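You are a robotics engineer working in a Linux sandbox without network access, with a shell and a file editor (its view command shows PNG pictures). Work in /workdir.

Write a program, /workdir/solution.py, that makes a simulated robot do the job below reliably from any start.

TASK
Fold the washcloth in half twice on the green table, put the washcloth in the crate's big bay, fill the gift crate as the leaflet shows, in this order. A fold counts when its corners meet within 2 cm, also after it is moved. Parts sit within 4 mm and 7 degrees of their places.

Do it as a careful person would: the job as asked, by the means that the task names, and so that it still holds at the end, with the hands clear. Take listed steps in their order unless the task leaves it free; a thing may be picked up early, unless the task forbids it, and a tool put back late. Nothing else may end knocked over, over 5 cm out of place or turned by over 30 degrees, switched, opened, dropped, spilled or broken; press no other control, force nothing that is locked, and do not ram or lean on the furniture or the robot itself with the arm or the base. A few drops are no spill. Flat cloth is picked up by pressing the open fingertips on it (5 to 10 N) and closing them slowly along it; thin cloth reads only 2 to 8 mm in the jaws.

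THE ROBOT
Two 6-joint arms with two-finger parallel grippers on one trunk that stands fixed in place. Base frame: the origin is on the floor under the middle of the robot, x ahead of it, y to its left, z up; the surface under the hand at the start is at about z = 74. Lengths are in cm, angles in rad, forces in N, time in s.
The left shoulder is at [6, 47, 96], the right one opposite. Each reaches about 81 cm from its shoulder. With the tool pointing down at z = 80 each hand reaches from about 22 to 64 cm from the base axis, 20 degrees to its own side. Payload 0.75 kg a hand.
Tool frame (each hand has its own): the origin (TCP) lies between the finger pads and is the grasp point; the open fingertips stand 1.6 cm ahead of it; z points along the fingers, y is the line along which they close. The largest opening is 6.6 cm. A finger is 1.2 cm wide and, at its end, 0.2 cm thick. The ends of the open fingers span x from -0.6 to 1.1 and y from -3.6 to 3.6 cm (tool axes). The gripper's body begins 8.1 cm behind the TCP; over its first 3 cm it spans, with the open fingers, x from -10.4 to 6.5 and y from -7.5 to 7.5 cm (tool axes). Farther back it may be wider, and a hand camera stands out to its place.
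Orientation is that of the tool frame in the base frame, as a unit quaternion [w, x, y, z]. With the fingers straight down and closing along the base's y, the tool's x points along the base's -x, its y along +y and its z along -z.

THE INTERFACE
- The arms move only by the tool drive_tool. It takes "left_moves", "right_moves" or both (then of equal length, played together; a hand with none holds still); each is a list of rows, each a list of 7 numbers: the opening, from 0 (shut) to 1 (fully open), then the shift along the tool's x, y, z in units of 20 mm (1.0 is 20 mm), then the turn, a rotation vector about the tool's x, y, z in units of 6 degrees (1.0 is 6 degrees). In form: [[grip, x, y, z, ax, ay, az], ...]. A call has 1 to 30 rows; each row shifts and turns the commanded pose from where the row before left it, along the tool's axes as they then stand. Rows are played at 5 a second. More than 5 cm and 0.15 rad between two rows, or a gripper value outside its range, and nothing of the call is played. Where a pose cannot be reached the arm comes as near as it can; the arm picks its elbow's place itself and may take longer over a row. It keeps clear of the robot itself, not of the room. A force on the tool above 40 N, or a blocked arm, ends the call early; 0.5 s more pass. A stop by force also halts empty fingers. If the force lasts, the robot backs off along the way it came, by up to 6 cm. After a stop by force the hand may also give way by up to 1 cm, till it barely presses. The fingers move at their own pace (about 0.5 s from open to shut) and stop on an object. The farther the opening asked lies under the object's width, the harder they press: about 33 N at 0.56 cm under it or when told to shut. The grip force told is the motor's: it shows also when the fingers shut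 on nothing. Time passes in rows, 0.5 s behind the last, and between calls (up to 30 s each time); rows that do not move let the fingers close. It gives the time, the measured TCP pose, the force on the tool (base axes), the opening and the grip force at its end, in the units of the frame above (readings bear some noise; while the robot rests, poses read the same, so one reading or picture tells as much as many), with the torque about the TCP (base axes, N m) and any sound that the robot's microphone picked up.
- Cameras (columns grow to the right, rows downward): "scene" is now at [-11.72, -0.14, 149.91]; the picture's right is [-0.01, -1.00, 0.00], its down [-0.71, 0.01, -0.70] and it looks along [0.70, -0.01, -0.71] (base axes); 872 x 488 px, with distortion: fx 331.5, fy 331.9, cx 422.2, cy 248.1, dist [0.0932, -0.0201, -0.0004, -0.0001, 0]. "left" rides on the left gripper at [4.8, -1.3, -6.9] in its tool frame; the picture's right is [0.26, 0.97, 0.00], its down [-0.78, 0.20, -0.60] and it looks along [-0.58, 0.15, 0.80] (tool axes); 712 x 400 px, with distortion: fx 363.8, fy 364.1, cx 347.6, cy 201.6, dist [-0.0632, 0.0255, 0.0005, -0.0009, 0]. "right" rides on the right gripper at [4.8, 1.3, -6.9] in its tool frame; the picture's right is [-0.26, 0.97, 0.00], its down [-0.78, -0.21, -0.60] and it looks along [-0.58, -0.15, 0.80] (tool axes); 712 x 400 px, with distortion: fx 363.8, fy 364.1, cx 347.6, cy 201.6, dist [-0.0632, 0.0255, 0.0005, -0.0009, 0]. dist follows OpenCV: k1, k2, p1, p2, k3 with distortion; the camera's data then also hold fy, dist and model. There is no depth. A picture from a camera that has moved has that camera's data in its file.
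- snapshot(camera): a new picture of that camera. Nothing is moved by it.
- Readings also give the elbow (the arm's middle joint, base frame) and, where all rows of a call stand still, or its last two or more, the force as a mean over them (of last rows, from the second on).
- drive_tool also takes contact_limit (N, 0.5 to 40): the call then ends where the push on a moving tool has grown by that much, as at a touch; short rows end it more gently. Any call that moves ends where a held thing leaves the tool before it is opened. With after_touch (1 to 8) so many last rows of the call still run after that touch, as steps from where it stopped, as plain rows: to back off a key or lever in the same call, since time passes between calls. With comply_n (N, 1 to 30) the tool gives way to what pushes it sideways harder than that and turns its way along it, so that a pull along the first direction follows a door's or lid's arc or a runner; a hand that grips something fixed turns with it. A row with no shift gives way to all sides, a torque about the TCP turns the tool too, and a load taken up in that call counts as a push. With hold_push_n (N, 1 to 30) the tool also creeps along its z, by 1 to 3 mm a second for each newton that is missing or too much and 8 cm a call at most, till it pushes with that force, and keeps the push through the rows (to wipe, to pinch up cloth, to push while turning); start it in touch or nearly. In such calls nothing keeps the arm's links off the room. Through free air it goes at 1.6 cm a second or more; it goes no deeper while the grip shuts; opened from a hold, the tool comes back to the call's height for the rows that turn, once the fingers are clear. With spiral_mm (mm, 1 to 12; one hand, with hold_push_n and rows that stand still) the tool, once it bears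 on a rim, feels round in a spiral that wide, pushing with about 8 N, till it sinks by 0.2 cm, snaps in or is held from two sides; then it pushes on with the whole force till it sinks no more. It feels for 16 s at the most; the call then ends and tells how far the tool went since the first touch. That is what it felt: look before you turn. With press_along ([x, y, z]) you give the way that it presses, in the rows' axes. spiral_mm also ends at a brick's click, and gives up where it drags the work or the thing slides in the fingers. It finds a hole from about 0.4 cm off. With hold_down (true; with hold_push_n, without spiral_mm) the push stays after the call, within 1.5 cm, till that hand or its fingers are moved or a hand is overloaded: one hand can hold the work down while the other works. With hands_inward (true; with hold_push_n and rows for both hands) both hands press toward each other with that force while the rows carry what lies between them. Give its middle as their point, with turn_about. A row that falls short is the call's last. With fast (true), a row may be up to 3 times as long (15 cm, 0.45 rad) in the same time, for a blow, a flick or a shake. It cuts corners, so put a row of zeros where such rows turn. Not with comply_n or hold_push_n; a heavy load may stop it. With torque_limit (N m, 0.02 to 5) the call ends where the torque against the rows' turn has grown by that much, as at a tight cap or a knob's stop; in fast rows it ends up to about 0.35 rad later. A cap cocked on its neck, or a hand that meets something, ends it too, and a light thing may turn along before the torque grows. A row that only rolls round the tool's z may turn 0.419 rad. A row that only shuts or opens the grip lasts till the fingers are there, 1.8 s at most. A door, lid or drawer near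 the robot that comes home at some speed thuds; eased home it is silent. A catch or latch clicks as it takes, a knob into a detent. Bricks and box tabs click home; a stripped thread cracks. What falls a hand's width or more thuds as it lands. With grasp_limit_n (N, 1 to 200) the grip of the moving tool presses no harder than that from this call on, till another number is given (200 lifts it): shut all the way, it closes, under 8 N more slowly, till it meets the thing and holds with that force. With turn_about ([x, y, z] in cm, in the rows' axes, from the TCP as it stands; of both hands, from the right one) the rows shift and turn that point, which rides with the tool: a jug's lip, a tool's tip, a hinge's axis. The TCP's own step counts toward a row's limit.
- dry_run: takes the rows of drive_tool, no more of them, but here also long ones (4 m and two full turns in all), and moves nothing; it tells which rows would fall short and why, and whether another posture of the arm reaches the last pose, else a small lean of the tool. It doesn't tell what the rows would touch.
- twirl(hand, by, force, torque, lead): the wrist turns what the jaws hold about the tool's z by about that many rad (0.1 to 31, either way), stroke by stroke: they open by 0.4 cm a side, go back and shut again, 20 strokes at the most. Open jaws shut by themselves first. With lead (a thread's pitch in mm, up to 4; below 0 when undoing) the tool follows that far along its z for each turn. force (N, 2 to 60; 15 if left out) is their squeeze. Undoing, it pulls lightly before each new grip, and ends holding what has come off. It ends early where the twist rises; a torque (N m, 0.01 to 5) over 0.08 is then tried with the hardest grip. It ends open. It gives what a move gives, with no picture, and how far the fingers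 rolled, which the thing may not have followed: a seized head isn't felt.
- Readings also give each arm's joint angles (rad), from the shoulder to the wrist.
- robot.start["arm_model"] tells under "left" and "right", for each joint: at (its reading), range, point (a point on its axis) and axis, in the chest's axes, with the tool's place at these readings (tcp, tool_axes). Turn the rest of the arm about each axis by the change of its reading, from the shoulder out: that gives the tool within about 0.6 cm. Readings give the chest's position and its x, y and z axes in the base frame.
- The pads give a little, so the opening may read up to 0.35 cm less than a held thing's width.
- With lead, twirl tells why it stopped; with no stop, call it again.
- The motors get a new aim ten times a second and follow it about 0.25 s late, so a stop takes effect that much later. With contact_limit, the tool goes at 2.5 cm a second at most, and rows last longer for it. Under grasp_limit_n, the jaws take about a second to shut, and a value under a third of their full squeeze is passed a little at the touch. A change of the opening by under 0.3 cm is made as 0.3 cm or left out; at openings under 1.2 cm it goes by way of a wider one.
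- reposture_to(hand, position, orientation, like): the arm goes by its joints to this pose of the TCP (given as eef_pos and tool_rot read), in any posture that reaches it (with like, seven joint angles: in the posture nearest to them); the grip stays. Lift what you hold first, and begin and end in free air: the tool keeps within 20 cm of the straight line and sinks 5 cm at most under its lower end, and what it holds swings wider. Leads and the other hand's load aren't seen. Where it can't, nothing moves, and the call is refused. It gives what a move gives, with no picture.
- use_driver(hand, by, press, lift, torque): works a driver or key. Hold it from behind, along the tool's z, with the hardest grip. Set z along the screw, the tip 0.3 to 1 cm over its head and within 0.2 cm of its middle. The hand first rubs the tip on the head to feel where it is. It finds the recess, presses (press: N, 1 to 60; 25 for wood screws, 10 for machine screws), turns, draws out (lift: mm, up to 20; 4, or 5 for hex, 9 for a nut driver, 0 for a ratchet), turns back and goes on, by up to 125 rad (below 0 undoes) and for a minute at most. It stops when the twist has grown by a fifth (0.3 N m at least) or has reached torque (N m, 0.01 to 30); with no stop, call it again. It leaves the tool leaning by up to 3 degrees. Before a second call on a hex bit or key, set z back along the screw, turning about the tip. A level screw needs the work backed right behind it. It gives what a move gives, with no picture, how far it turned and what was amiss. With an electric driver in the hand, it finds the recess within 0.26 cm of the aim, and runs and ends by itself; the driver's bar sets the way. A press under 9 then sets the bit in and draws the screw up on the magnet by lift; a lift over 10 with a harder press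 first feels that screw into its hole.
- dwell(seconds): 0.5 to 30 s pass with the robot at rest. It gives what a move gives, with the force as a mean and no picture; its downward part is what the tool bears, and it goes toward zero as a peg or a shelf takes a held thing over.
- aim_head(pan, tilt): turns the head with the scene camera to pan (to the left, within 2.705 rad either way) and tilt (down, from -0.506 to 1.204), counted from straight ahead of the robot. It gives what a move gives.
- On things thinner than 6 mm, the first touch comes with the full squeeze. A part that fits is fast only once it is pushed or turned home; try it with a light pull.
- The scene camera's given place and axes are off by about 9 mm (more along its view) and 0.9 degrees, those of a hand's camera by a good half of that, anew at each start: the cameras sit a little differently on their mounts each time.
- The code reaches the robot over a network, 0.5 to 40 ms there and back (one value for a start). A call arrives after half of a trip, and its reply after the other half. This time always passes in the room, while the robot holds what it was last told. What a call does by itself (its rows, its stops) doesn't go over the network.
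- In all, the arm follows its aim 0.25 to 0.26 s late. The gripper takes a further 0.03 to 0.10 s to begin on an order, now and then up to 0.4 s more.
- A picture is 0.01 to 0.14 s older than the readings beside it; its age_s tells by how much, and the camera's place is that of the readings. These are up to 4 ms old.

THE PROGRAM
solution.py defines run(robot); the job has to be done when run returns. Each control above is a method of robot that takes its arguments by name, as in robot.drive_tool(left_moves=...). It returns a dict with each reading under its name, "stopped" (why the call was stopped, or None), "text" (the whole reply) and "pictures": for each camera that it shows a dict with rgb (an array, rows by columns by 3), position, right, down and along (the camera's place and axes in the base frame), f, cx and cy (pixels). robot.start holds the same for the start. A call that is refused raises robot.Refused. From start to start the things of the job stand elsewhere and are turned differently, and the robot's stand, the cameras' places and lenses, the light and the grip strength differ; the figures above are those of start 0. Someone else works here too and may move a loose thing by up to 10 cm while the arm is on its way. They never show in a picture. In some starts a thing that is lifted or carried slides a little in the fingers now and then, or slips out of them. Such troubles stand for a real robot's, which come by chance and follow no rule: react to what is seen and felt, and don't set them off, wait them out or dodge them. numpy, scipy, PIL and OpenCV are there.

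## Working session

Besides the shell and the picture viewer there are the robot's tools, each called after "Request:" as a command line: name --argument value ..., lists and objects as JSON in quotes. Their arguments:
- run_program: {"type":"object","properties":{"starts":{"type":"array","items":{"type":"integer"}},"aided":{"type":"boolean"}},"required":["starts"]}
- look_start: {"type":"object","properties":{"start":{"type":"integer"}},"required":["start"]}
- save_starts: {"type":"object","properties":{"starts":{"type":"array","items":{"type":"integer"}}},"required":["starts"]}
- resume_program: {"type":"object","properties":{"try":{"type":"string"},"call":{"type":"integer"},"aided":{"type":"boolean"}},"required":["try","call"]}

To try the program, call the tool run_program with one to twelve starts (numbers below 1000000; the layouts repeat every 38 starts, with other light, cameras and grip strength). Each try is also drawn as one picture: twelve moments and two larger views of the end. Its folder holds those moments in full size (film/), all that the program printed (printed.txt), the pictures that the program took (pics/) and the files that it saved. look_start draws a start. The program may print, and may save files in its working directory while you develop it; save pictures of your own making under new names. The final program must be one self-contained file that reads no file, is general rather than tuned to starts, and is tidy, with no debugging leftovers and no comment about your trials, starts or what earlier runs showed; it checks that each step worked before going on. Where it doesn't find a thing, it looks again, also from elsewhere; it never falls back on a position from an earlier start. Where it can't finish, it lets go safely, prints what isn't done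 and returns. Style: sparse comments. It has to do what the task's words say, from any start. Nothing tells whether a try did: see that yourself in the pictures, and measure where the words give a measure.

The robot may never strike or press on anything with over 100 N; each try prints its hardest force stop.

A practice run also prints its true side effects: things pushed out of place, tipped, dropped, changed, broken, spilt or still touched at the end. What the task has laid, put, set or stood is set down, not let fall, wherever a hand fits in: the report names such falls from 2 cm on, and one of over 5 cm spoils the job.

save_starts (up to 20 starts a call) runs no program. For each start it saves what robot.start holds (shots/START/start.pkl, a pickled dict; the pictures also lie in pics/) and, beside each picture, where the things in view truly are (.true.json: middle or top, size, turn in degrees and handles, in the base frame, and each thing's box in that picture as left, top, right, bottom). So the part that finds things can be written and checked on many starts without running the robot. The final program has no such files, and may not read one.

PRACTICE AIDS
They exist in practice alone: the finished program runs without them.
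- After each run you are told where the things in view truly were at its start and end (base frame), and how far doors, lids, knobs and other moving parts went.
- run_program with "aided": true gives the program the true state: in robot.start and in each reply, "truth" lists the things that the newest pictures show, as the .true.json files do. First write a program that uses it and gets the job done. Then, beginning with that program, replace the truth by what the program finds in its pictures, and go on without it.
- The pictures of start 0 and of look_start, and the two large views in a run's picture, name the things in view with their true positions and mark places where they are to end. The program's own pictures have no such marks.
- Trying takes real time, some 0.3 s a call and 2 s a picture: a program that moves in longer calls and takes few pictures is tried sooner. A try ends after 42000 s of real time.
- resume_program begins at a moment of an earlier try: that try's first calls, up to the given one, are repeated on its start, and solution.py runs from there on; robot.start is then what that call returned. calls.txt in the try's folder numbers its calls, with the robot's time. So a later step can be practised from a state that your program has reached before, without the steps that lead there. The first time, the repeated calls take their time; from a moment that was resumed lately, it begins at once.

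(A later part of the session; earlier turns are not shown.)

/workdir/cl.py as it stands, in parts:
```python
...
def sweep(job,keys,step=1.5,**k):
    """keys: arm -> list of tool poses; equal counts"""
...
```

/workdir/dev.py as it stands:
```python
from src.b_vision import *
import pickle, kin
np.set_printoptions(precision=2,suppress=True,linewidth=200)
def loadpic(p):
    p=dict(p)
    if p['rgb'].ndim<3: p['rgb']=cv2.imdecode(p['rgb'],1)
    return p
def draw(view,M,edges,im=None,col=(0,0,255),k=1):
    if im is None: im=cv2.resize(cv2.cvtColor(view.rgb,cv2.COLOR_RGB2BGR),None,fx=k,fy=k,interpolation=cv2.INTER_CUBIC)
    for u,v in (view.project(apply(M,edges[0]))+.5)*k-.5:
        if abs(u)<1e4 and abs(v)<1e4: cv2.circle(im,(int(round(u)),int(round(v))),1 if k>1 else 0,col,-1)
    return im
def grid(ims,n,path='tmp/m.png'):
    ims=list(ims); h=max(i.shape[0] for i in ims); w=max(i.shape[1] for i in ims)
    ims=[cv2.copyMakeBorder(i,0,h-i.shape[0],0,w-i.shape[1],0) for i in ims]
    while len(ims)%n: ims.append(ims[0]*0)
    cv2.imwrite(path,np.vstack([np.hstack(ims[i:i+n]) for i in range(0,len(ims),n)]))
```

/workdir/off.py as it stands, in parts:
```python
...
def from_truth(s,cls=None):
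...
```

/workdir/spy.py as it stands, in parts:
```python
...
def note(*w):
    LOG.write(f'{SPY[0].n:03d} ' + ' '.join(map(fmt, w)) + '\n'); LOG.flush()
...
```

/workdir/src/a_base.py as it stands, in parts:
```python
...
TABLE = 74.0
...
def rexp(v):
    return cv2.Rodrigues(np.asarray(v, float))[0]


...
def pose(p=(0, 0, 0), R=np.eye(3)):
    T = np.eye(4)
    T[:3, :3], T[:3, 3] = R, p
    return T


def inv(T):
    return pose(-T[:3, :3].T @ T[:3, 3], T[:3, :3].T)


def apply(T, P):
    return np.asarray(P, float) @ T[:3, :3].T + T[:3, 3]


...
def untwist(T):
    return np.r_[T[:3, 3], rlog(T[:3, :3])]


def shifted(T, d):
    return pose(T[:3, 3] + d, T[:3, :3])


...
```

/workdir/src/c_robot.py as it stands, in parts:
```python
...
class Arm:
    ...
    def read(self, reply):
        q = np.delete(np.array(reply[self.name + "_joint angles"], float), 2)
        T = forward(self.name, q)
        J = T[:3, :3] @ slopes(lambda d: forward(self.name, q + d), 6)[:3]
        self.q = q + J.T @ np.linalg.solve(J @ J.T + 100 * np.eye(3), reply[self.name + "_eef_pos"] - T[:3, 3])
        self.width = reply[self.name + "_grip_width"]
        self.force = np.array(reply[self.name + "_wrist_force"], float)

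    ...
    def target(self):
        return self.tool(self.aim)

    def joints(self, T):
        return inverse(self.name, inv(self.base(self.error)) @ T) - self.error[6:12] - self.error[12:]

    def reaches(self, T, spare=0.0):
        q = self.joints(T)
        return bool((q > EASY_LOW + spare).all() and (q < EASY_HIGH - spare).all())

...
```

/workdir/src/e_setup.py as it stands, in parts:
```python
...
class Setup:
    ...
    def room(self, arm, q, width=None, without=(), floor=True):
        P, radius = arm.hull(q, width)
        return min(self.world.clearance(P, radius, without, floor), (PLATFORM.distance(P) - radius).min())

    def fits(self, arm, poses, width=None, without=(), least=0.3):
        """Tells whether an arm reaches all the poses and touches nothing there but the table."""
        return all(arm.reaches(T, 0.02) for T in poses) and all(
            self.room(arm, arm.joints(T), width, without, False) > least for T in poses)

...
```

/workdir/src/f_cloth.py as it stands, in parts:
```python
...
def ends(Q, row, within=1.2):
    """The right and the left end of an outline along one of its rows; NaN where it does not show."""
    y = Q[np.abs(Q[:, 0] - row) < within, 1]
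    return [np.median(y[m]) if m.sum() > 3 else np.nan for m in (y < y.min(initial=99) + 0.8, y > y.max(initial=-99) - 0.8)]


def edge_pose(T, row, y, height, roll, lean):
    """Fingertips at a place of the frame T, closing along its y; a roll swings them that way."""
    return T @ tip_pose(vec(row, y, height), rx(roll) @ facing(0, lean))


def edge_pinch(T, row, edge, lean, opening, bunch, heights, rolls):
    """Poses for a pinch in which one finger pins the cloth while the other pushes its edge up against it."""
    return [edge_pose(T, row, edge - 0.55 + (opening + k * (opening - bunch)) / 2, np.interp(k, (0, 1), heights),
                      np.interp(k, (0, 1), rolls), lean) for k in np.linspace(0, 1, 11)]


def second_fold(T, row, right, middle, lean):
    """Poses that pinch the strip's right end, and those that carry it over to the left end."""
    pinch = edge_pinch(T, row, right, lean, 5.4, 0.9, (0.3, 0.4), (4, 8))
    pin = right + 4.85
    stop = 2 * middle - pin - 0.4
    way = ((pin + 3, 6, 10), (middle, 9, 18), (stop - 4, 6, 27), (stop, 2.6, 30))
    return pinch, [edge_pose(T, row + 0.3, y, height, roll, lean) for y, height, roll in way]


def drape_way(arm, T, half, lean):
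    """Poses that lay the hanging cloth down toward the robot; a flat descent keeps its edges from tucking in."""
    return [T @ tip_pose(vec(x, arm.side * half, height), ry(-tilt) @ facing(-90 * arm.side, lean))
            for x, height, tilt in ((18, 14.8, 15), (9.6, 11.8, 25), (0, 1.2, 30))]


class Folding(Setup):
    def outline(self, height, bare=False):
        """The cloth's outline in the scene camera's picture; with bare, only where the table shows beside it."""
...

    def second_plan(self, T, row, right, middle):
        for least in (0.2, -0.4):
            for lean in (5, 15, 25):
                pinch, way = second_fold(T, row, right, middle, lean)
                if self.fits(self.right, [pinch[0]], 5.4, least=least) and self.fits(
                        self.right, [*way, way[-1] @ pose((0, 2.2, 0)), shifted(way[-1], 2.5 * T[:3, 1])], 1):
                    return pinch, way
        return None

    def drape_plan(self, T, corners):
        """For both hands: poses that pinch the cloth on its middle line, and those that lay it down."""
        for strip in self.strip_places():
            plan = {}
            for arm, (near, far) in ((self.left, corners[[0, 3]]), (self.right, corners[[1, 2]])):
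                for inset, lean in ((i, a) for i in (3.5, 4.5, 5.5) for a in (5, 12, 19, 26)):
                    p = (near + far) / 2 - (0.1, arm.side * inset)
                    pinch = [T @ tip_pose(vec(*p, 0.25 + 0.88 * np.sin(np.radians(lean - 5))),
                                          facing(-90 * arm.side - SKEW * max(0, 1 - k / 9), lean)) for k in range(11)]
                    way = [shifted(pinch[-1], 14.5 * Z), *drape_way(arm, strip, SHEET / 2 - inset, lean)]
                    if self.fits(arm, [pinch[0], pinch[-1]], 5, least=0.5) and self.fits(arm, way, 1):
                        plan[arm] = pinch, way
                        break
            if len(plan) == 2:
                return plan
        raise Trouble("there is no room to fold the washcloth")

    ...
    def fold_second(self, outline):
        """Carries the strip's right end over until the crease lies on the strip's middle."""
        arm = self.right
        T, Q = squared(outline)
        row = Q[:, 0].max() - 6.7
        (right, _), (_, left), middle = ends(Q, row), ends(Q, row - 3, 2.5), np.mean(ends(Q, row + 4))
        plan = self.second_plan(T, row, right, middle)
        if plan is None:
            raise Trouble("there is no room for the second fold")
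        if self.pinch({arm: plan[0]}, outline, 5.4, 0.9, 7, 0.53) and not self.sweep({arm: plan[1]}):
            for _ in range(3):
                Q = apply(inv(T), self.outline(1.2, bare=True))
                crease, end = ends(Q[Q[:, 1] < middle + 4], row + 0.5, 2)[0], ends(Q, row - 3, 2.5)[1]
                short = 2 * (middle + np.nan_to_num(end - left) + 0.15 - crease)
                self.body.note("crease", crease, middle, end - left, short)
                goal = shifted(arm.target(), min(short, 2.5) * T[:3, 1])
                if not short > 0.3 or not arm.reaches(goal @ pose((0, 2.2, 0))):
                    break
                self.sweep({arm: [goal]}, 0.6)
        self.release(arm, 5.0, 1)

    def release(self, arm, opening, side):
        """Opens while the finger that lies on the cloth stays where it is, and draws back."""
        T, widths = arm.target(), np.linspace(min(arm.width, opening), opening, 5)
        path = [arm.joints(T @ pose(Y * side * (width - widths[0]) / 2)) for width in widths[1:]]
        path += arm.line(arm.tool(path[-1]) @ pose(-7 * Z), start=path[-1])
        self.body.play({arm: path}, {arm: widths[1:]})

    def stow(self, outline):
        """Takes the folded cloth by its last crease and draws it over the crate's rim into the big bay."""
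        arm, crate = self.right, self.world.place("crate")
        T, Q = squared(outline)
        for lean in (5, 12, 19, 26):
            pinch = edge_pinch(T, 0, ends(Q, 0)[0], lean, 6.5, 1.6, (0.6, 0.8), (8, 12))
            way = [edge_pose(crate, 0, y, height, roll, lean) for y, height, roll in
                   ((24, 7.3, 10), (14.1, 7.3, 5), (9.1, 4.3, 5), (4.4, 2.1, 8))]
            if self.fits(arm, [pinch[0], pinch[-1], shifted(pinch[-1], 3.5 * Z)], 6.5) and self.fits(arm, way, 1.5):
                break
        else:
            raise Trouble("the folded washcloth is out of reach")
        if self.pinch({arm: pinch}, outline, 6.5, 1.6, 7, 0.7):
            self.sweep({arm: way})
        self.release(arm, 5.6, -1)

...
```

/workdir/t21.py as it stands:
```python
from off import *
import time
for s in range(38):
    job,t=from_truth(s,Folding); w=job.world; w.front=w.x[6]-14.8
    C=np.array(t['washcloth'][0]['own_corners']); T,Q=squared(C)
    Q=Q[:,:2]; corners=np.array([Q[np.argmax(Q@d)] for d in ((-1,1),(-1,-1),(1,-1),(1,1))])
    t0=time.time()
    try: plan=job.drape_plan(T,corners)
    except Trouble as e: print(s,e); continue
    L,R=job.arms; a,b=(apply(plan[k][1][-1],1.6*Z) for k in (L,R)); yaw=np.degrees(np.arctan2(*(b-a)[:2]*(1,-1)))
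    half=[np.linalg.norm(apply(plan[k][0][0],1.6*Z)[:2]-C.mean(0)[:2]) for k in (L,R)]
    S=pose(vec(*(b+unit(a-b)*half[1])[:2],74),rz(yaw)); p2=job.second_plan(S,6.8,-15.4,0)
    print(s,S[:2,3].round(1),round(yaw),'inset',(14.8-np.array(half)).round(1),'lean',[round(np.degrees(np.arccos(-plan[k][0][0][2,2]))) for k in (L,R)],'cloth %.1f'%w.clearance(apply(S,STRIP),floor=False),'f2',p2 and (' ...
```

```bash
cd /workdir && cat src/b_vision.py | sed -n 1,305p
```

```text
from src.a_base import *


# Pictures and edge fitting

PAINT = {
    "table": ((112, 156, 135),) * 2,
    "wood": ((208, 180, 135), (128, 96, 58)),
    "rack": ((165, 132, 95), (100, 76, 50)),
    "purple": ((118, 76, 116), (68, 38, 64)),
    "card": ((225, 222, 212), (165, 160, 150)),
    "brass": ((190, 150, 45), (105, 80, 22)),
    "cloth": ((222, 196, 62), (170, 145, 40)),
    "orange": ((235, 140, 55), (170, 90, 25)),
    "blue": ((75, 120, 200), (35, 70, 140)),
    "pink": ((232, 150, 190), (165, 95, 125)),
    "green": ((80, 165, 95), (42, 105, 55)),
    "white": ((232, 236, 238), (165, 170, 168)),
    "black": ((62, 66, 72), (28, 31, 33)),
    "finger": ((30, 32, 32),) * 2,
}


# Log red/green, log blue/green, and the range of log brightness, all against the table's colour
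TONES = (("table", 0, 0, -0.9, 0.4), ("cloth", 0.41, -0.87, -1.2, 0.5), ("cloth", 0.36, -0.6, -0.8, 0.5),
         ("wood", 0.46, -0.23, -1.0, 0.5), ("orange", 0.78, -0.75, -0.9, 0.3), ("orange", 0.66, -0.34, 0, 0.4),
         ("blue", -0.3, 0.57, -0.9, 0.1), ("pink", 0.65, 0.28, -0.35, 0.6), ("purple", 0.62, 0.33, -1.6, -0.45),
         ("green", -0.31, -0.35, -1.0, 0.1), ("white", 0.24, 0.1, -0.05, 0.9), ("black", 0.2, 0.15, -2.5, -0.6))


def tones(img):
    log = np.log(img + 2)
    return np.stack([log[..., 0] - log[..., 1], log[..., 2] - log[..., 1], log.mean(-1)], -1)


class View:
    """One picture with its lens; points are in the camera's own frame."""

    def __init__(self, picture):
        self.rgb = np.ascontiguousarray(picture["rgb"][..., :3])
        self.h, self.w = self.rgb.shape[:2]
        self.f = vec(picture["f"], picture.get("fy", picture["f"]))
        self.c = vec(picture["cx"], picture["cy"]) - 0.5
        self.dist = np.array(picture.get("dist", np.zeros(5)), float)
        U, _, V = np.linalg.svd(np.array([picture["right"], picture["down"], picture["along"]], float).T)
        self.told = pose(picture["position"], U @ V)
        self.img = self.rgb.astype(np.float32)
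        self.free = np.ones((self.h, self.w), bool)
        self.label = self.arm = None

    def table_tone(self):
        """The table's colour, from the part of it within reach, and how much of that shows."""
        P = np.stack(np.meshgrid(np.arange(28, 85.0), np.arange(-55, 45.0), [TABLE]), -1).reshape(-1, 3)
        C = apply(inv(self.told), P)
        uv = self.project(C)
        tone = tones(self.sample(uv[self.sees(uv) & (C[:, 2] > 2)], cv2.blur(self.img, (3, 3))))
        middle = vec(-0.3, -0.14, 4.8)
        for width in (0.17, 0.1, 0.06):
            m = (np.abs(tone - middle) < (width, width, 0.7)).all(1)
            middle = np.median(tone[m], 0) if m.any() else middle
        return middle, m.sum()

    def sort_colours(self, table):
        tone = tones(cv2.GaussianBlur(self.img, (0, 0), 0.8)) - table.astype(np.float32)
        gap = np.array([np.hypot(np.hypot(tone[..., 0] - a, tone[..., 1] - b),
                                 0.5 * (tone[..., 2] - np.clip(tone[..., 2], low, high)))
                        for _, a, b, low, high in TONES])
        self.label = np.where((gap.min(0) < 0.25) & self.free, gap.argmin(0), -1)

    def shows(self, camera, P, *paints):
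        """For points in the base frame: 1 where the picture has one of the paints."""
        C = apply(inv(camera), P)
        uv = self.project(C)
        return self.sample(uv, self.mask(*paints).astype(np.float32)) * (self.sees(uv, 0) & (C[..., 2] > 1))

    def mask(self, *paints):
        return np.isin(self.label, [i for i, tone in enumerate(TONES) if tone[0] in paints])

    def project(self, P):
        P = np.asarray(P, float)
        n = P[..., :2] / np.maximum(P[..., 2:], 1e-3)
        r2 = np.minimum((n * n).sum(-1), 3.0)
        k1, k2, p1, p2, k3 = self.dist
        x, y = np.clip(n[..., 0], -2, 2), np.clip(n[..., 1], -2, 2)
        skew = np.stack([2 * p1 * x * y + p2 * (r2 + 2 * x * x), p1 * (r2 + 2 * y * y) + 2 * p2 * x * y], -1)
        return (n * (1 + r2 * (k1 + r2 * (k2 + r2 * k3)))[..., None] + skew) * self.f + self.c

    def rays(self, uv):
        uv = np.asarray(uv, float)
        d = np.concatenate([(uv - self.c) / self.f, np.ones(uv.shape[:-1] + (1,))], -1)
        for _ in range(8):
            d[..., :2] += 0.9 * (uv - self.project(d)) / self.f
        return unit(d)

    def sees(self, uv, margin=3):
        u, v = uv[..., 0], uv[..., 1]
        inside = (u > margin) & (v > margin) & (u < self.w - 1 - margin) & (v < self.h - 1 - margin)
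        return inside & self.free[np.clip(v, 0, self.h - 1).astype(int), np.clip(u, 0, self.w - 1).astype(int)]

    def sample(self, uv, img=None):
        img = self.img if img is None else img
        flat = np.asarray(uv, np.float32).reshape(-1, 2)
        n = len(flat)
        grid = np.zeros((-(-max(n, 1) // 512) * 512, 2), np.float32)
        grid[:n] = flat
        out = cv2.remap(img, grid.reshape(-1, 512, 2), None, cv2.INTER_LINEAR, borderMode=cv2.BORDER_REPLICATE)
        return out.reshape((-1,) + img.shape[2:])[:n].reshape(uv.shape[:-1] + img.shape[2:])


class Shape:
    """Boxes (x0, x1, y0, y1, z0, z1, paint) and upright cylinders (radius, z0, z1, paint)."""

    def __init__(self, boxes=(), tubes=(), step=0.5):
        self.boxes, self.tubes = list(boxes), list(tubes)
        P, D = [np.zeros((0, 3))], [np.zeros((0, 3))]
        for box in self.boxes:
            span = np.reshape(box[:6], (3, 2)).astype(float)
            for a in range(3):
                length = span[a, 1] - span[a, 0]
                n = max(1, int(round(length / step)))
                for u in span[(a + 1) % 3]:
                    for v in span[(a + 2) % 3]:
                        p = np.zeros((n, 3))
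                        p[:, a] = span[a, 0] + (np.arange(n) + 0.5) * length / n
                        p[:, (a + 1) % 3], p[:, (a + 2) % 3] = u, v
                        P.append(p)
                        D.append(np.tile(np.eye(3)[a], (n, 1)))
        for r, z0, z1, _ in self.tubes:
            a = np.linspace(0, 2 * np.pi, int(2 * np.pi * r / step) + 1)[1:]
            for z in (z0, z1):
                P.append(np.c_[r * np.cos(a), r * np.sin(a), np.full(len(a), z)])
                D.append(np.c_[-np.sin(a), np.cos(a), 0 * a])
        self.P, self.D, self.step = np.vstack(P), np.vstack(D), step
        self.middle = (self.P.min(0) + self.P.max(0)) / 2
        self.radius = np.linalg.norm(self.P - self.middle, axis=1).max()

    def edges(self, eye):
        P, D = [self.P], [self.D]
        for r, z0, z1, _ in self.tubes:
            d = np.hypot(eye[0], eye[1])
            z = np.arange(z0 + self.step / 2, z1, self.step)
            for s in (-1, 1) if d > r else ():
                a = np.arctan2(eye[1], eye[0]) + s * np.arccos(r / d)
                P.append(np.c_[np.full(len(z), r * np.cos(a)), np.full(len(z), r * np.sin(a)), z])
                D.append(np.tile(Z, (len(z), 1)))
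        return np.vstack(P), np.vstack(D)

    def distance(self, P):
        """Signed distance from each point to the nearest solid."""
        gaps = [np.abs(P - np.reshape(b[:6], (3, 2)).mean(1)) - np.ptp(np.reshape(b[:6], (3, 2)), axis=1) / 2
                for b in self.boxes]
        gaps += [np.c_[np.hypot(P[:, 0], P[:, 1]) - r, np.abs(P[:, 2] - (z0 + z1) / 2) - (z1 - z0) / 2]
                 for r, z0, z1, _ in self.tubes]
        return np.min([np.linalg.norm(np.maximum(g, 0), axis=1) + np.minimum(g.max(1), 0) for g in gaps], 0)

    def hits(self, o, d):
        """Yields depth, face axis and paint of each solid along the rays."""
        d = np.where(np.abs(d) < 1e-9, 1e-9, d)
        for box in self.boxes:
            a, b = (np.array(box[0:6:2]) - o) / d, (np.array(box[1:6:2]) - o) / d
            near = np.minimum(a, b)
            t = near.max(1)
            yield np.where((t < np.maximum(a, b).min(1)) & (t > 0), t, np.inf), near.argmax(1), box[6]
        for r, z0, z1, paint in self.tubes:
            A, B = (d[:, :2] ** 2).sum(1), d[:, :2] @ o[:2]
            disc = B * B - A * (o[:2] @ o[:2] - r * r)
            root = np.sqrt(np.maximum(disc, 0))
            a, b = (z0 - o[2]) / d[:, 2], (z1 - o[2]) / d[:, 2]
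            side, cap = (-B - root) / A, np.minimum(a, b)
            t = np.maximum(side, cap)
            hit = (disc > 0) & (t > 0) & (t < np.minimum((root - B) / A, np.maximum(a, b)))
            yield np.where(hit, t, np.inf), np.where(cap > side, 2, 0), paint


def cast(camera, rays, scene):
    """Depth, expected colour and index of the thing that each ray meets first."""
    down = (rays @ camera[:3, :3].T)[:, 2]
    depth = np.where(down < -1e-3, (TABLE - camera[2, 3]) / np.minimum(down, -1e-3), 1e3) + 0.02
    colour = np.tile(vec(*PAINT["table"][0]), (len(rays), 1))
    index = np.full(len(rays), -1)
    for k, (shape, T) in enumerate(scene):
        M = inv(T) @ camera
        for t, axis, paint in shape.hits(M[:3, 3], rays @ M[:3, :3].T):
            m = t < depth
            depth[m], index[m] = t[m], k
            colour[m] = np.array(PAINT[paint])[(axis[m] != 2).astype(int)]
    return depth, colour, index


def image_normals(view, P, D):
    uv = view.project(P)
    t = unit(view.project(P + 0.01 * D) - uv)
    return uv, np.stack([-t[:, 1], t[:, 0]], -1)


def visible_edges(view, camera, shape, T, others=(), margin=3):
    """Edge points of a shape that should show, with the colour step across each."""
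    M = inv(camera) @ T
    P, D = shape.edges(inv(M)[:3, 3])
    C = apply(M, P)
    uv, n = image_normals(view, C, D @ M[:3, :3].T)
    m = (C[:, 2] > 2) & (view.sees(uv, margin) | (margin < 0)) & (apply(T, P)[:, 2] > TABLE + 0.7)
    P, D, C, uv, n = P[m], D[m], C[m], uv[m], n[m]
    scene = [(shape, T), *others]
    (d0, c0, i0), (d1, c1, i1) = (cast(camera, view.rays(uv + s * 0.4 * n), scene) for s in (-1, 1))
    far = np.linalg.norm(C, axis=1)
    slack = 0.25 + 0.015 * far
    own = ((i0 == 0) & (np.abs(d0 - far) < slack)) | ((i1 == 0) & (np.abs(d1 - far) < slack))
    m = own & (np.minimum(d0, d1) > far - slack) & (np.linalg.norm(c1 - c0, axis=1) > 25)
    return P[m], D[m], (c1 - c0)[m]


def find_steps(view, uv, n, step, reach):
    """Offset along each normal to the expected colour step, and how clear it is."""
    s = np.arange(-reach - 2, reach + 2.01, 0.5)
    line = uv[:, None] + s[:, None] * n[:, None]
    t = np.stack([n[:, 1], -n[:, 0]], -1)[:, None]
    profile = sum(view.sample(line + k * t) for k in (-2, -1, 0, 1, 2)) / 5
    slope = profile[:, 3:] + profile[:, 2:-1] - profile[:, 1:-2] - profile[:, :-3]
    s = (s[1:-2] + s[2:-1]) / 2
    size = np.linalg.norm(step, axis=1)
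    along = np.einsum("ijk,ik->ij", slope, step / size[:, None])
    g = (along - 0.5 * np.sqrt(np.maximum((slope ** 2).sum(-1) - along ** 2, 0))) / size[:, None]
    peak = (g[:, 1:-1] >= g[:, :-2]) & (g[:, 1:-1] > g[:, 2:])
    merit = np.where(peak, np.minimum(g[:, 1:-1], 0.6) * np.exp(-0.7 * (s[1:-1] / reach) ** 2), -1)
    i, k = np.arange(len(uv)), merit.argmax(1) + 1
    a, b, c = along[i, k - 1], along[i, k], along[i, k + 1]
    offset = s[k] + 0.5 * np.clip(0.5 * (a - c) / np.minimum(a - 2 * b + c, -1e-6), -1, 1)
    good = (merit.max(1) > 0) & view.sees(uv + offset[:, None] * n)
    return offset, np.where(good, np.clip((g[i, k] - 0.06) / 0.25, 0, 1), 0)


def edge_terms(view, M, edges, reach):
    """Pixel offsets of the edges, their weights, and their slopes against a twist of the shape."""
    P, D, step = edges
    R = M[:3, :3]
    C = apply(M, P)
    uv, n = image_normals(view, C, D @ R.T)
    offset, clear = find_steps(view, uv, n, step, reach)
    G = np.stack([((view.project(C + 0.01 * R[:, a]) - uv) * n).sum(1) * 100 for a in range(3)], -1)
    return offset, clear, np.c_[G, np.cross(P, G)]


def fit_edges(view, M, edges, cov, reaches=(8, 5, 3, 2, 2), expected=None):
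    """Refines a shape's pose M in the camera; cov is the doubt about the expected pose, in the shape's frame.
    Gives the pose, the information that the picture holds on it and the share of edges found."""
    start, prior = M if expected is None else expected, np.linalg.inv(cov)
    info, share = np.zeros((6, 6)), 0.0
    if len(edges[0]) < 6:
        return M, info, share
    for reach in reaches:
        offset, clear, J = edge_terms(view, M, edges, reach)
        x0, x = untwist(inv(start) @ M), np.zeros(6)
        for scale in (reach / 2, reach / 4, reach / 4):
            w = clear / (1 + ((offset - J @ x) / scale) ** 2) ** 2 / (0.35 * reach) ** 2
            info = (J * w[:, None]).T @ J
            x = np.linalg.solve(info + prior, J.T @ (w * offset) - prior @ x0)
        M = M @ twist(x)
        share = np.mean((clear > 0.15) & (np.abs(offset - J @ x) < 1.0))
    return M, info, share


def search_edges(view, M, edges, cov, count=6):
    """Poses within cov at which the picture shows most of the expected colour steps."""
    rng = np.random.default_rng(0)
    pick = rng.permutation(len(edges[0]))[:160]
    P, D, step = (e[pick] for e in edges)
    _, n = image_normals(view, apply(M, P), D @ M[:3, :3].T)
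    step = unit(step).astype(np.float32)
    root = np.linalg.cholesky(cov)
    spread = np.median(np.std([view.project(apply(M @ twist(root @ z), P)) for z in rng.normal(size=(20, 6))], 0))
    zs = rng.normal(size=(2500, 6)) * 1.2
    for blur, width in ((spread / 5, 0.3), (spread / 9, 0.15), (spread / 16, 0.07), (spread / 25, 0)):
        blur = max(blur, 1.0)
        soft = cv2.GaussianBlur(view.img, (0, 0), blur * 0.7)
        x = zs @ root.T
        C = np.einsum("kij,nj->kni", Rotation.from_rotvec(x[:, 3:]).as_matrix(), P) + x[:, None, :3]
        uv = view.project(apply(M, C))
        g = view.sample(uv + blur * n, soft) - view.sample(uv - blur * n, soft)
        along = (g * step).sum(-1)
        match = np.clip(along - 0.5 * np.sqrt(np.maximum((g * g).sum(-1) - along ** 2, 0)), -15, 40) / 40
        score = (match * view.sees(uv)).mean(1) - 0.002 * (zs * zs).sum(1)
        zs = zs[np.argsort(-score)]
        if width:
            zs = np.vstack([zs[:40], np.repeat(zs[:40], 25, 0) + width * rng.normal(size=(1000, 6))])
    keep = [zs[0]]
    for z in zs[1:200]:
        if len(keep) < count and min(np.linalg.norm(z - k) for k in keep) > 0.8:
            keep.append(z)
    return [M @ twist(root @ z) for z in keep]


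def match_shape(view, shape, T, expected, cov, others=()):
    """Fits a shape that stands at T and is expected, with doubt cov, at a pose in the camera."""
    def edges(M):
        return visible_edges(view, T @ inv(M), shape, T, others)

    first = edges(expected)
    if len(first[0]) < 12:
        return expected, np.zeros((6, 6)), 0.0
    best = fit_edges(view, expected, first, cov)
    if best[2] < 0.8:
        for M in search_edges(view, expected, first, cov):
            best = max(best, fit_edges(view, M, edges(M), cov, expected=expected), key=lambda fit: fit[2])
    return fit_edges(view, best[0], edges(best[0]), cov, (3, 2, 2), expected)
```

```bash
cd /workdir && cat cl2.py m17.py | cut -c1-220; cat truth.py; cat pics.py | head -30
```

```text
def stop_pinch(job,R,F,o,shut,h0,h1,lean0,lean1):
    """F(s,h,lean): s from the edge inward"""
    b=job.body; R.opening=o; s0=-0.55+o/2; G=F(s0,h0,lean0); note('room',job.room(R,R.joints(G),floor=False))
    job.travel({R:F(s0,h0+3.2,lean0)}); b.settle({R:F(s0,h0+3.2,lean0)},.2)
    b.play({R:R.line(G,step=.8)}); note('down',tips(R)-apply(G,1.6*Z),R.force)
    b.play({R:[R.aim]*3},hold_push_n=7); note('push',tips(R)-apply(G,1.6*Z),R.force)
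    b.play({R:[R.joints(F(s0+k*(o-shut)/2,h0+(h1-h0)*k,lean0+(lean1-lean0)*k)) for k in np.r_[np.linspace(0,1,11)[1:],1]]},{R:np.r_[np.linspace(o,shut,11)[1:],0]},hold_push_n=7); note('shut',tips(R),R.force,R.width); b.l
    T=R.tool(); b.play({R:R.line(shifted(T,2.5*Z),step=1)}); b.anchor(R); note(R.width)
def fold2(job,edge=6.5,short=0.7):
    b=job.body; L,R=job.arms; T=tc(job,'start'); o=5.0
    t=unit((T[0]+T[3]-T[1]-T[2])*(1,1,0)); u=np.cross(t,Z); yaw=heading(u)
    a=(T[1]*.75+T[2]*.25)*(1,1,0)-edge*u; e=(T[0]*.75+T[3]*.25)*(1,1,0)-edge*u; n=np.linalg.norm(e-a); note('len',n,yaw)
    def F(s,h,lean): return tip_pose(a+s*t+Z*(74+h),rz(yaw)@rx(lean)@facing(0,5))
    stop_pinch(job,R,F,o,.9,.3,.4,4,8)
    s1=o-.55; end=n-s1-short
    sweep(job,{R:[F(s1+3,6,10),F(n/2,9,18),F(end-4,6,27),F(end,2.6,30)]}); tc(job,'over')
    checkpoint(job,'over')
    k=np.linspace(0,1,5)[1:]; lean=np.radians(30)
    b.play({R:[R.joints(F(end+i*2.05*np.cos(lean),2.6+i*2.05*np.sin(lean),30)) for i in k]},{R:.9+4.1*k}); note(tips(R))
    b.go(R,R.target()@pose(-7*Z)); job.park(R); T=tc(job,"fold2"); job.travel({L:vantage(L,vec(38,8,75),facing(-90,25),24,(0,-.1))}); b.look(L); job.park(L); checkpoint(job,'fold2'); return T
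def put(job,T):
    b=job.body; L,R=job.arms; w=job.world
    P=cloth_points(job,z=75.3); t=Y; u=X; yaw=0; x=T[:,0].mean()-6.5
    a=vec(x,P[np.abs(P[:,0]-x)<1.5,1].min(),0); note('crease',a)
    def F(s,h,lean): return tip_pose(a+s*t+Z*(74+h),rz(yaw)@rx(lean)@facing(0,5))
    stop_pinch(job,R,F,6.5,1.6,.6,.8,8,12); tc(job,'up')
    K=w.place('crate'); wall=apply(K,(0,17.1,0))[1]; x=K[0,3]+1
    def at(*v): return {R:[tip_pose(vec(x,y,74.3+h),rx(t)@facing(0,5)) for x,y,h,t in v]}
    sweep(job,at((x,wall+6,7,10),(x,wall-3,7,5),(x,wall-8,4,5),(x,wall-12.5,1.8,8))); tc(job,'in')
    k=np.linspace(0,1,5)[1:]; A=R.target()
    b.play({R:[R.joints(shifted(A,-2*i*Y)) for i in k]+R.line(shifted(A,-2*Y+8*Z),start=R.joints(shifted(A,-2*Y)))},{R:1.6+4*k}); job.park(R); tc(job,'put')
    job.travel({R:vantage(R,vec(K[0,3],wall-10,75),facing(-60,-5),24)}); b.look(R)
def fold1(job,phi=16,o=5.0,y=1.0,off=0.0):
    b=job.body; L,R=job.arms; C,yaw=cloth_corners(job); Q=rz(yaw)[:2,:2]; side=3.5
    P={L:(C[0]+C[3])/2+Q@(off,-side),R:(C[1]+C[2])/2+Q@(off,side)}
    def F(a,z,k): return tip_pose(vec(*P[a],z),facing(yaw-90*a.side-phi*(1-k),5))
    for a in P: a.opening=o
    up={a:F(a,76,0) for a in P}; job.travel(up); b.settle(up,.2)
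    b.play({a:a.line(F(a,74.25,0),step=.6) for a in P}); b.play({a:[a.aim]*5 for a in P},hold_push_n=9); note('push',[(tips(a)-vec(*P[a],74),a.force) for a in P])
    b.play({a:[a.joints(F(a,74.25,min(1,k))) for k in np.arange(1,12)/9] for a in P},{a:np.linspace(o,0,11)[1:] for a in P},hold_push_n=9); note('shut',[(tips(a)-vec(*P[a],74),a.width) for a in P])
    b.look(L); b.look(R)
    if min(L.width,R.width)<.15: raise Trouble('missed')
    b.play({a:a.line(shifted(a.tool(),2.5*Z),step=1) for a in P})
    for a in P: b.anchor(a)
    half=29.7/2-side
    def at(*xh): return {a:[tip_pose(vec(x,y+a.side*half,74.3+h),ry(-t)@facing(-90*a.side,5)) for x,h,t in xh] for a in P}
    sweep(job,at((P[L][0],10,0),(50,14.5,15)),2.0); tc(job,'hang')
    sweep(job,at((41.6,11.5,25),(32,0.9,32)))
    b.play({a:[a.aim]*3+a.line(shifted(a.target(),4*Z),step=1.5) for a in P},{a:[1,1.6] for a in P})
    job.park(); T=tc(job,'fold1'); checkpoint(job,'fold1'); return T
@guarded
def run(robot):
    job=resumed(robot,Setup); job.world.jars.pop('white',None)
    T=fold1(job)
    if not .7<(T[3]-T[0])[1]<2: return
    put(job,fold2(job))
import json,glob,numpy as np
def things(s):
    out={}
    for c in ('left','right','scene'):
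        for t in json.load(open(f'shots/{s}/pics/000_{c}.true.json'))['things']:
            l=out.setdefault(t['name'],[])
            k=t.get('centre',t.get('top'))
            if all(k!=u.get('centre',u.get('top')) for u in l): l.append(t)
    return out
import sys,glob,cv2
from dev import grid
# pics.py run cols scale names...
run=sorted(glob.glob('runs/'+sys.argv[1]+'*'))[0]; n=int(sys.argv[2]); k=float(sys.argv[3])
fs=[]
for a in sys.argv[4:] or ['']:
    crop=None
    if ':' in a: a,c=a.split(':'); crop=list(map(int,c.split(',')))
    for f in sorted(glob.glob(f'{run}/{a}.png' if '/' in a else f'{run}/pics/*{a}*.png')): fs.append((f,crop))
ims=[]
for f,c in fs:
    im=cv2.imread(f)
    if c: im=im[c[1]:c[3],c[0]:c[2]]
    im=cv2.resize(im,None,fx=k,fy=k,interpolation=cv2.INTER_AREA if k<1 else cv2.INTER_CUBIC)
    cv2.putText(im,f.split('/')[-1][:-4],(3,14),0,.45,(0,0,255),1); ims.append(im)
grid(ims,n); print(len(ims))
```

```bash
cd /workdir && python3 - <<'E'
import re
s=open('src/f_cloth.py').read()
s=s.replace('''def second_fold(T, row, right, middle, lean):''','''def second_fold(T, row, right, middle, roll, lean):''')
s=s.replace('''    way = ((pin + 3, 6, 10), (middle, 9, 18), (stop - 4, 6, 27), (stop, 2.6, 30))
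    return pinch, [edge_pose(T, row + 0.3, y, height, roll, lean) for y, height, roll in way]''','''    way = ((pin + 3, 6, 0.33), (middle, 9, 0.6), (stop - 4, 6, 0.9), (stop, 2.6, 1))
    return pinch, [edge_pose(T, row + 0.3, y, height, k * roll, lean) for y, height, k in way]''')
s=s.replace('''            for lean in (5, 15, 25):
                pinch, way = second_fold(T, row, right, middle, lean)''','''            for roll, lean in ((30, 5), (38, 5), (38, 12), (44, 12), (44, 20)):
                pinch, way = second_fold(T, row, right, middle, roll, lean)''')
open('src/f_cloth.py','w').write(s)
E
cat > t22.py <<'E'
from off import *
job,t=from_truth(0,Folding); R=job.right; w=job.world
print(w.x[6:9])
for y0 in (5.7,6.5):
  T=pose((32,y0,74))
  for roll,lean in ((30,5),(38,5),(38,12),(44,5),(44,12),(44,20),(50,12)):
    p,way=second_fold(T,8,-15.4,0,roll,lean)
    W=[p[0],*way, way[-1] @ pose((0, 2.2, 0)), shifted(way[-1], 2.5 * T[:3, 1])]
    print(y0,roll,lean,np.array([R.joints(U)[2] for U in W]),[int(R.reaches(U,.02)) for U in W],np.array([job.room(R,R.joints(U),1,floor=False) for U in W]))
  for lean in (5,12,19,26,33):
    p=edge_pinch(T,7.4,0,lean,6.5,1.6,(.6,.8),(8,12)); print(lean,R.joints(p[0]),R.joints(p[-1])[2])
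E
python3 t22.py
```

```text
[ 38.3 -30.    0. ]
5.7 30 5 [1.41 1.22 0.91 0.67 0.2  0.2  0.2 ] [1, 1, 1, 1, 0, 0, 0] [2. 3. 3. 3. 3. 3. 3.]
5.7 38 5 [1.41 1.27 1.03 0.89 0.6  0.2  0.2 ] [1, 1, 1, 1, 0, 0, 0] [2. 3. 3. 3. 3. 3. 3.]
5.7 38 12 [1.5  1.36 1.14 1.01 0.76 0.56 0.38] [1, 1, 1, 1, 0, 0, 0] [2.   3.   3.   3.   3.   3.   2.51]
5.7 44 5 [1.41 1.3  1.11 1.01 0.78 0.62 0.46] [1, 1, 1, 1, 0, 0, 0] [2.   3.   3.   3.   3.   3.   2.67]
5.7 44 12 [1.5  1.4  1.21 1.11 0.9  0.77 0.66] [1, 1, 1, 1, 1, 0, 0] [2.   3.   3.   3.   3.   3.   2.59]
5.7 44 20 [1.59 1.49 1.3  1.19 0.99 0.87 0.77] [1, 1, 1, 0, 0, 1, 0] [2.   3.   3.   3.   3.   3.   2.46]
5.7 50 12 [1.5  1.43 1.28 1.2  1.   0.91 0.8 ] [1, 1, 1, 1, 0, 1, 0] [2.   3.   3.   3.   3.   3.   2.66]
5 [ 1.03  1.38  0.2  -0.    1.4   1.04] 0.19595283698821372
12 [ 1.07  1.23  0.5  -0.13  1.19  1.12] 0.19595283698821372
19 [ 1.11  1.16  0.68 -0.27  1.05  1.23] 0.5263370194188024
26 [ 1.14  1.12  0.79 -0.44  0.96  1.38] 0.6620322665733558
33 [ 1.18  1.11  0.86 -0.62  0.91  1.55] 0.7388653865156404
6.5 30 5 [1.38 1.17 0.84 0.56 0.2  0.2  0.2 ] [1, 1, 1, 0, 0, 0, 0] [2.79 3.   3.   3.   3.   3.   3.  ]
6.5 38 5 [1.38 1.23 0.98 0.83 0.48 0.2  0.2 ] [1, 1, 1, 1, 0, 0, 0] [2.79 3.   3.   3.   3.   3.   3.  ]
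6.5 38 12 [1.47 1.32 1.09 0.95 0.68 0.39 0.2 ] [1, 1, 1, 1, 0, 0, 0] [2.79 3.   3.   3.   3.   3.   2.26]
6.5 44 5 [1.38 1.26 1.06 0.96 0.7  0.5  0.2 ] [1, 1, 1, 1, 0, 0, 0] [2.79 3.   3.   3.   3.   3.   2.21]
6.5 44 12 [1.47 1.36 1.17 1.06 0.84 0.69 0.55] [1, 1, 1, 1, 0, 0, 0] [2.79 3.   3.   3.   3.   3.   2.03]
6.5 44 20 [1.56 1.45 1.26 1.14 0.92 0.79 0.68] [1, 1, 1, 1, 0, 0, 0] [2.54 3.   3.   3.   3.   3.   1.9 ]
6.5 50 12 [1.47 1.39 1.24 1.15 0.95 0.84 0.72] [1, 1, 1, 1, 0, 1, 0] [2.79 3.   3.   3.   3.   3.   2.08]
5 [ 1.04  1.38  0.2  -0.    1.4   1.04] 0.19595283698821372
12 [ 1.07  1.38  0.2  -0.12  1.34  1.1 ] 0.19595283698821372
19 [ 1.11  1.21  0.57 -0.26  1.1   1.22] 0.3142790116108209
26 [ 1.15  1.16  0.7  -0.43  1.    1.36] 0.5423278431139981
33 [ 1.19  1.14  0.78 -0.6   0.95  1.52] 0.6383798881786352
```

```bash
cd /workdir
python3 - <<'E'
s=open('src/f_cloth.py').read()
a=s.index('def second_fold('); b=s.index('def drape_way(')
s=s[:a]+'''def crease_pinch(T, row, edge, lean):
    return edge_pinch(T, row, edge, lean, 6.5, 1.6, (0.6, 0.8), (8, 12))


def fold_way(T, row, right, middle, lean):
    """Poses that carry the strip's right end from above its middle over to the left end."""
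    stop = 2 * middle - right - 5.25
    return [edge_pose(T, row + 0.3, y, height, roll, lean)
            for y, height, roll in ((middle - 6, 9, 10), (middle, 9, 18), (stop - 4, 6, 27), (stop, 2.6, 30))]


def followed(before, after):
    """How the left end of an outline has moved."""
    after = after[after[:, 1] > after[:, 1].max() - 9]
    M, tree = pose(Y * (after[:, 1].max() - before[:, 1].max())), cKDTree(before)
    for _ in range(40):
        gap, nearest = tree.query(apply(inv(M), after))
        near = gap <= np.percentile(gap, 90)
        P, Q = before[nearest[near]], after[near]
        C = (P - P.mean(0)).T @ (Q - Q.mean(0))
        R = rexp(Z * np.arctan2(C[0, 1] - C[1, 0], C[0, 0] + C[1, 1]))
        M = pose(Q.mean(0) - R @ P.mean(0), R)
    return M


'''+s[b:]
a=s.index('    def second_plan('); b=s.index('    def drape_plan(')
s=s[:a]+'''    def second_plan(self, T, row, right, middle):
        """The pinch for the second fold, its lean, and the frame to which the strip is drawn to be within reach."""
        arm = self.right
        for least, lean in ((least, lean) for least in (0.2, -0.4) for lean in (5, 15, 25)):
            pinch = edge_pinch(T, row, right, lean, 5.4, 0.9, (0.3, 0.4), (4, 8))
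            for pull in np.arange(0, 13, 1.5) if self.fits(arm, pinch[:1], 5.4, least=least) else ():
                U = T @ pose(-pull * Y)
                way = fold_way(U, row, right, middle, lean)
                if self.fits(arm, [*way, shifted(way[-1], 5 * T[:3, 1])], 1) and self.fits(
                        arm, crease_pinch(U, row, middle + 1.5, max(lean, 12))[::10], 6.5):
                    return pinch, lean, U
        return None

'''+s[b:]
a=s.index('        if self.pinch({arm: plan[0]}, outline, 5.4'); b=s.index('    def release(')
s=s[:a]+'''        pinch, lean, drawn = plan
        if self.pinch({arm: pinch}, outline, 5.4, 0.9, 7, 0.53) and not self.sweep(
                {arm: fold_way(drawn, row, right, middle, lean)[:1]}):
            T = T @ followed(Q, apply(inv(T), self.outline(outline[0, 2] - TABLE, bare=True)))
            self.body.note("drawn", untwist(inv(drawn) @ T), row, right, middle, left)
            stopped = self.sweep({arm: fold_way(T, row, right, middle, lean)[1:]})
            for _ in range(0 if stopped else 3):
                Q = apply(inv(T), self.outline(1.2, bare=True))
                crease, end = ends(Q[Q[:, 1] < middle + 4], row + 0.5, 2)[0], ends(Q, row - 3, 2.5)[1]
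                short = 2 * (middle + np.nan_to_num(end - left) + 0.15 - crease)
                self.body.note("crease", crease, middle, end - left, short)
                goal = shifted(arm.target(), min(short, 2.5) * T[:3, 1])
                if not short > 0.3 or not arm.reaches(goal @ pose((0, 2.2, 0))):
                    break
                self.sweep({arm: [goal]}, 0.6)
        self.release(arm, 5.0, 1)

'''+s[b:]
s=s.replace("pinch = edge_pinch(T, 0, ends(Q, 0)[0], lean, 6.5, 1.6, (0.6, 0.8), (8, 12))","pinch = crease_pinch(T, 0, ends(Q, 0)[0], lean)")
s=s.replace("((24, 7.3, 10), (14.1, 7.3, 5), (9.1, 4.3, 5), (4.4, 2.1, 8))]","((22, 7.3, 10), (14.1, 7.3, 5), (9.1, 4.3, 5), (4.4, 2.1, 8))]")
open('src/f_cloth.py','w').write(s)
s=open('t21.py').read()
s=s.replace("round(np.degrees(np.arccos(-p2[0][0][2,2]))))","p2[1],round(S[1,3]-p2[2][1,3],1))")
open('t21.py','w').write(s)
E
python3 t21.py; grep -n "def tc" -A8 cl.py | cut -c1-220;  grep -n "def true_corners" -A5 cl.py | cut -c1-220
```

```text
0 [32.   3.7] 0 inset [3.7 3.7] lean [5, 12] cloth 1.2 f2 ('-0.3', 5, np.float64(6.0)) 2s | 1 [32.   3.7] 0 inset [3.7 3.7] lean [5, 5] cloth 1.2 f2 ('-0.2', 5, np.float64(6.0)) 2s
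2 [32.  -2.7] 0 inset [3.7 3.7] lean [5, 5] cloth 3.0 f2 ('1.4', 5, np.float64(0.0)) 5s | 3 [32.  -2.7] 0 inset [3.7 3.7] lean [5, 5] cloth 3.0 f2 ('1.4', 5, np.float64(0.0)) 4s
4 [32.  -5.9] 0 inset [3.7 4.7] lean [12, 5] cloth 0.6 f2 ('-0.2', 5, np.float64(0.0)) 3s | 5 [41.   2.3] 0 inset [3.7 3.7] lean [5, 12] cloth 1.8 f2 ('1.4', 5, np.float64(12.0)) 2s
6 [32.  -2.7] 0 inset [3.7 3.7] lean [5, 5] cloth 2.7 f2 ('1.4', 5, np.float64(0.0)) 3s | 7 [32.   7.3] 0 inset [3.7 3.7] lean [5, 5] cloth 3.0 f2 ('1.4', 5, np.float64(10.5)) 4s
8 [32.   7.3] 0 inset [3.7 3.7] lean [5, 5] cloth 3.0 f2 ('1.4', 5, np.float64(10.5)) 4s | 9 there is no room to fold the washcloth
10 [32.   3.7] 0 inset [3.7 3.7] lean [5, 12] cloth 1.2 f2 ('-0.2', 5, np.float64(6.0)) 2s | 11 [32.   3.7] 0 inset [3.7 3.7] lean [5, 5] cloth 1.2 f2 ('-0.2', 5, np.float64(6.0)) 2s
12 [32.   7.3] 0 inset [3.7 3.7] lean [5, 5] cloth 2.5 f2 ('1.4', 5, np.float64(10.5)) 4s | 13 there is no room to fold the washcloth
14 [32.   3.7] 0 inset [4.7 3.7] lean [5, 5] cloth 1.2 f2 ('-0.2', 5, np.float64(6.0)) 2s | 15 [32.   3.7] 0 inset [3.7 3.7] lean [5, 5] cloth 1.2 f2 ('-0.2', 5, np.float64(6.0)) 2s
16 [32.   2.3] 0 inset [3.7 3.7] lean [5, 5] cloth 3.0 f2 ('1.4', 5, np.float64(4.5)) 1s | 17 [32.   7.3] 0 inset [3.7 3.7] lean [5, 5] cloth 3.0 f2 ('1.4', 5, np.float64(10.5)) 5s
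18 [32.   2.3] 0 inset [3.7 3.7] lean [5, 5] cloth 3.0 f2 ('1.4', 5, np.float64(4.5)) 5s | 19 [32.   3.7] 0 inset [3.7 3.7] lean [5, 5] cloth 1.2 f2 ('-0.2', 5, np.float64(6.0)) 2s
20 [32.   3.8] 0 inset [3.6 3.6] lean [5, 5] cloth 1.3 f2 ('-0.2', 5, np.float64(6.0)) 2s | 21 [32.   6.5] 0 inset [3.7 4.7] lean [5, 19] cloth 1.3 f2 ('0.6', 5, np.float64(9.0)) 7s
22 [32.  -2.7] 0 inset [3.7 3.7] lean [5, 5] cloth 3.0 f2 ('1.4', 5, np.float64(0.0)) 4s | 23 [32.   7.3] 0 inset [3.7 3.7] lean [5, 5] cloth 2.4 f2 ('1.4', 5, np.float64(10.5)) 3s
24 [32.   7.3] 0 inset [3.7 3.7] lean [5, 12] cloth 1.8 f2 ('1.4', 5, np.float64(10.5)) 2s | 25 [32.  -2.7] 0 inset [3.7 3.7] lean [5, 5] cloth 2.7 f2 ('1.4', 5, np.float64(0.0)) 4s
26 [32.  -2.7] 0 inset [3.7 3.7] lean [5, 5] cloth 3.0 f2 ('1.4', 5, np.float64(0.0)) 4s | 27 [32.   3.7] 0 inset [3.7 3.7] lean [5, 5] cloth 1.2 f2 ('-0.2', 5, np.float64(6.0)) 2s
28 [32.   7.3] 0 inset [3.7 3.7] lean [5, 5] cloth 3.0 f2 ('1.4', 5, np.float64(10.5)) 4s | 29 [32.   3.7] 0 inset [3.7 3.7] lean [5, 12] cloth 1.2 f2 ('-0.2', 5, np.float64(6.0)) 2s
30 [32.   3.7] 0 inset [3.7 3.7] lean [5, 5] cloth 1.2 f2 ('-0.2', 5, np.float64(6.0)) 2s | 31 [32.   3.7] 0 inset [3.7 3.7] lean [5, 5] cloth 1.1 f2 ('-0.2', 5, np.float64(6.0)) 2s
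32 [32.   3.7] 0 inset [3.7 3.7] lean [5, 12] cloth 1.2 f2 ('-0.2', 5, np.float64(6.0)) 2s | 33 [32.  -1.4] 0 inset [3.8 3.8] lean [5, 5] cloth 1.1 f2 ('-0.3', 5, np.float64(1.5)) 1s
34 [33.5  3.3] 5 inset [3.7 3.7] lean [5, 5] cloth 0.7 f2 ('-0.3', 5, np.float64(7.5)) 3s | 35 [32.   2.3] 0 inset [3.7 3.7] lean [5, 5] cloth 3.0 f2 ('1.4', 5, np.float64(4.5)) 5s
36 [32.   7.3] 0 inset [3.7 3.7] lean [5, 5] cloth 2.4 f2 ('1.4', 5, np.float64(10.5)) 2s | 37 [32.   7.3] 0 inset [3.7 3.7] lean [5, 12] cloth 3.0 f2 ('1.4', 5, np.float64(10.5)) 4s
65:def tc(job,tag):
66-    job.body.look(); T,top,op=true_corners(job); note(tag,T,top,op,'max gap',max(np.linalg.norm(a-b) for a in T for b in T)); return T
67-def sweep(job,keys,step=1.5,**k):
68-    """keys: arm -> list of tool poses; equal counts"""
69-    paths={a:[] for a in keys}; A={a:a.target() for a in keys}
70-    for i in range(len(next(iter(keys.values())))):
71-        d=[untwist(inv(A[a])@keys[a][i]) for a in keys]
72-        n=int(max(max(np.linalg.norm(e[:3])/step,np.linalg.norm(e[3:])/.12) for e in d))+1
73-        for a in keys:
22:def true_corners(job):
23-    t=job.body.robot.truth.get('washcloth',[{}])[0]
24-    return np.array(t.get('own_corners',np.zeros((4,3)))),t.get('top_z'),t.get('lies_open')
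25-def cloth_corners(job):
26-    P=cloth_points(job)
27-    mid,a,b,yaw=rectangle(P); yaw=(yaw+np.pi/4)%(np.pi/2)-np.pi/4
```

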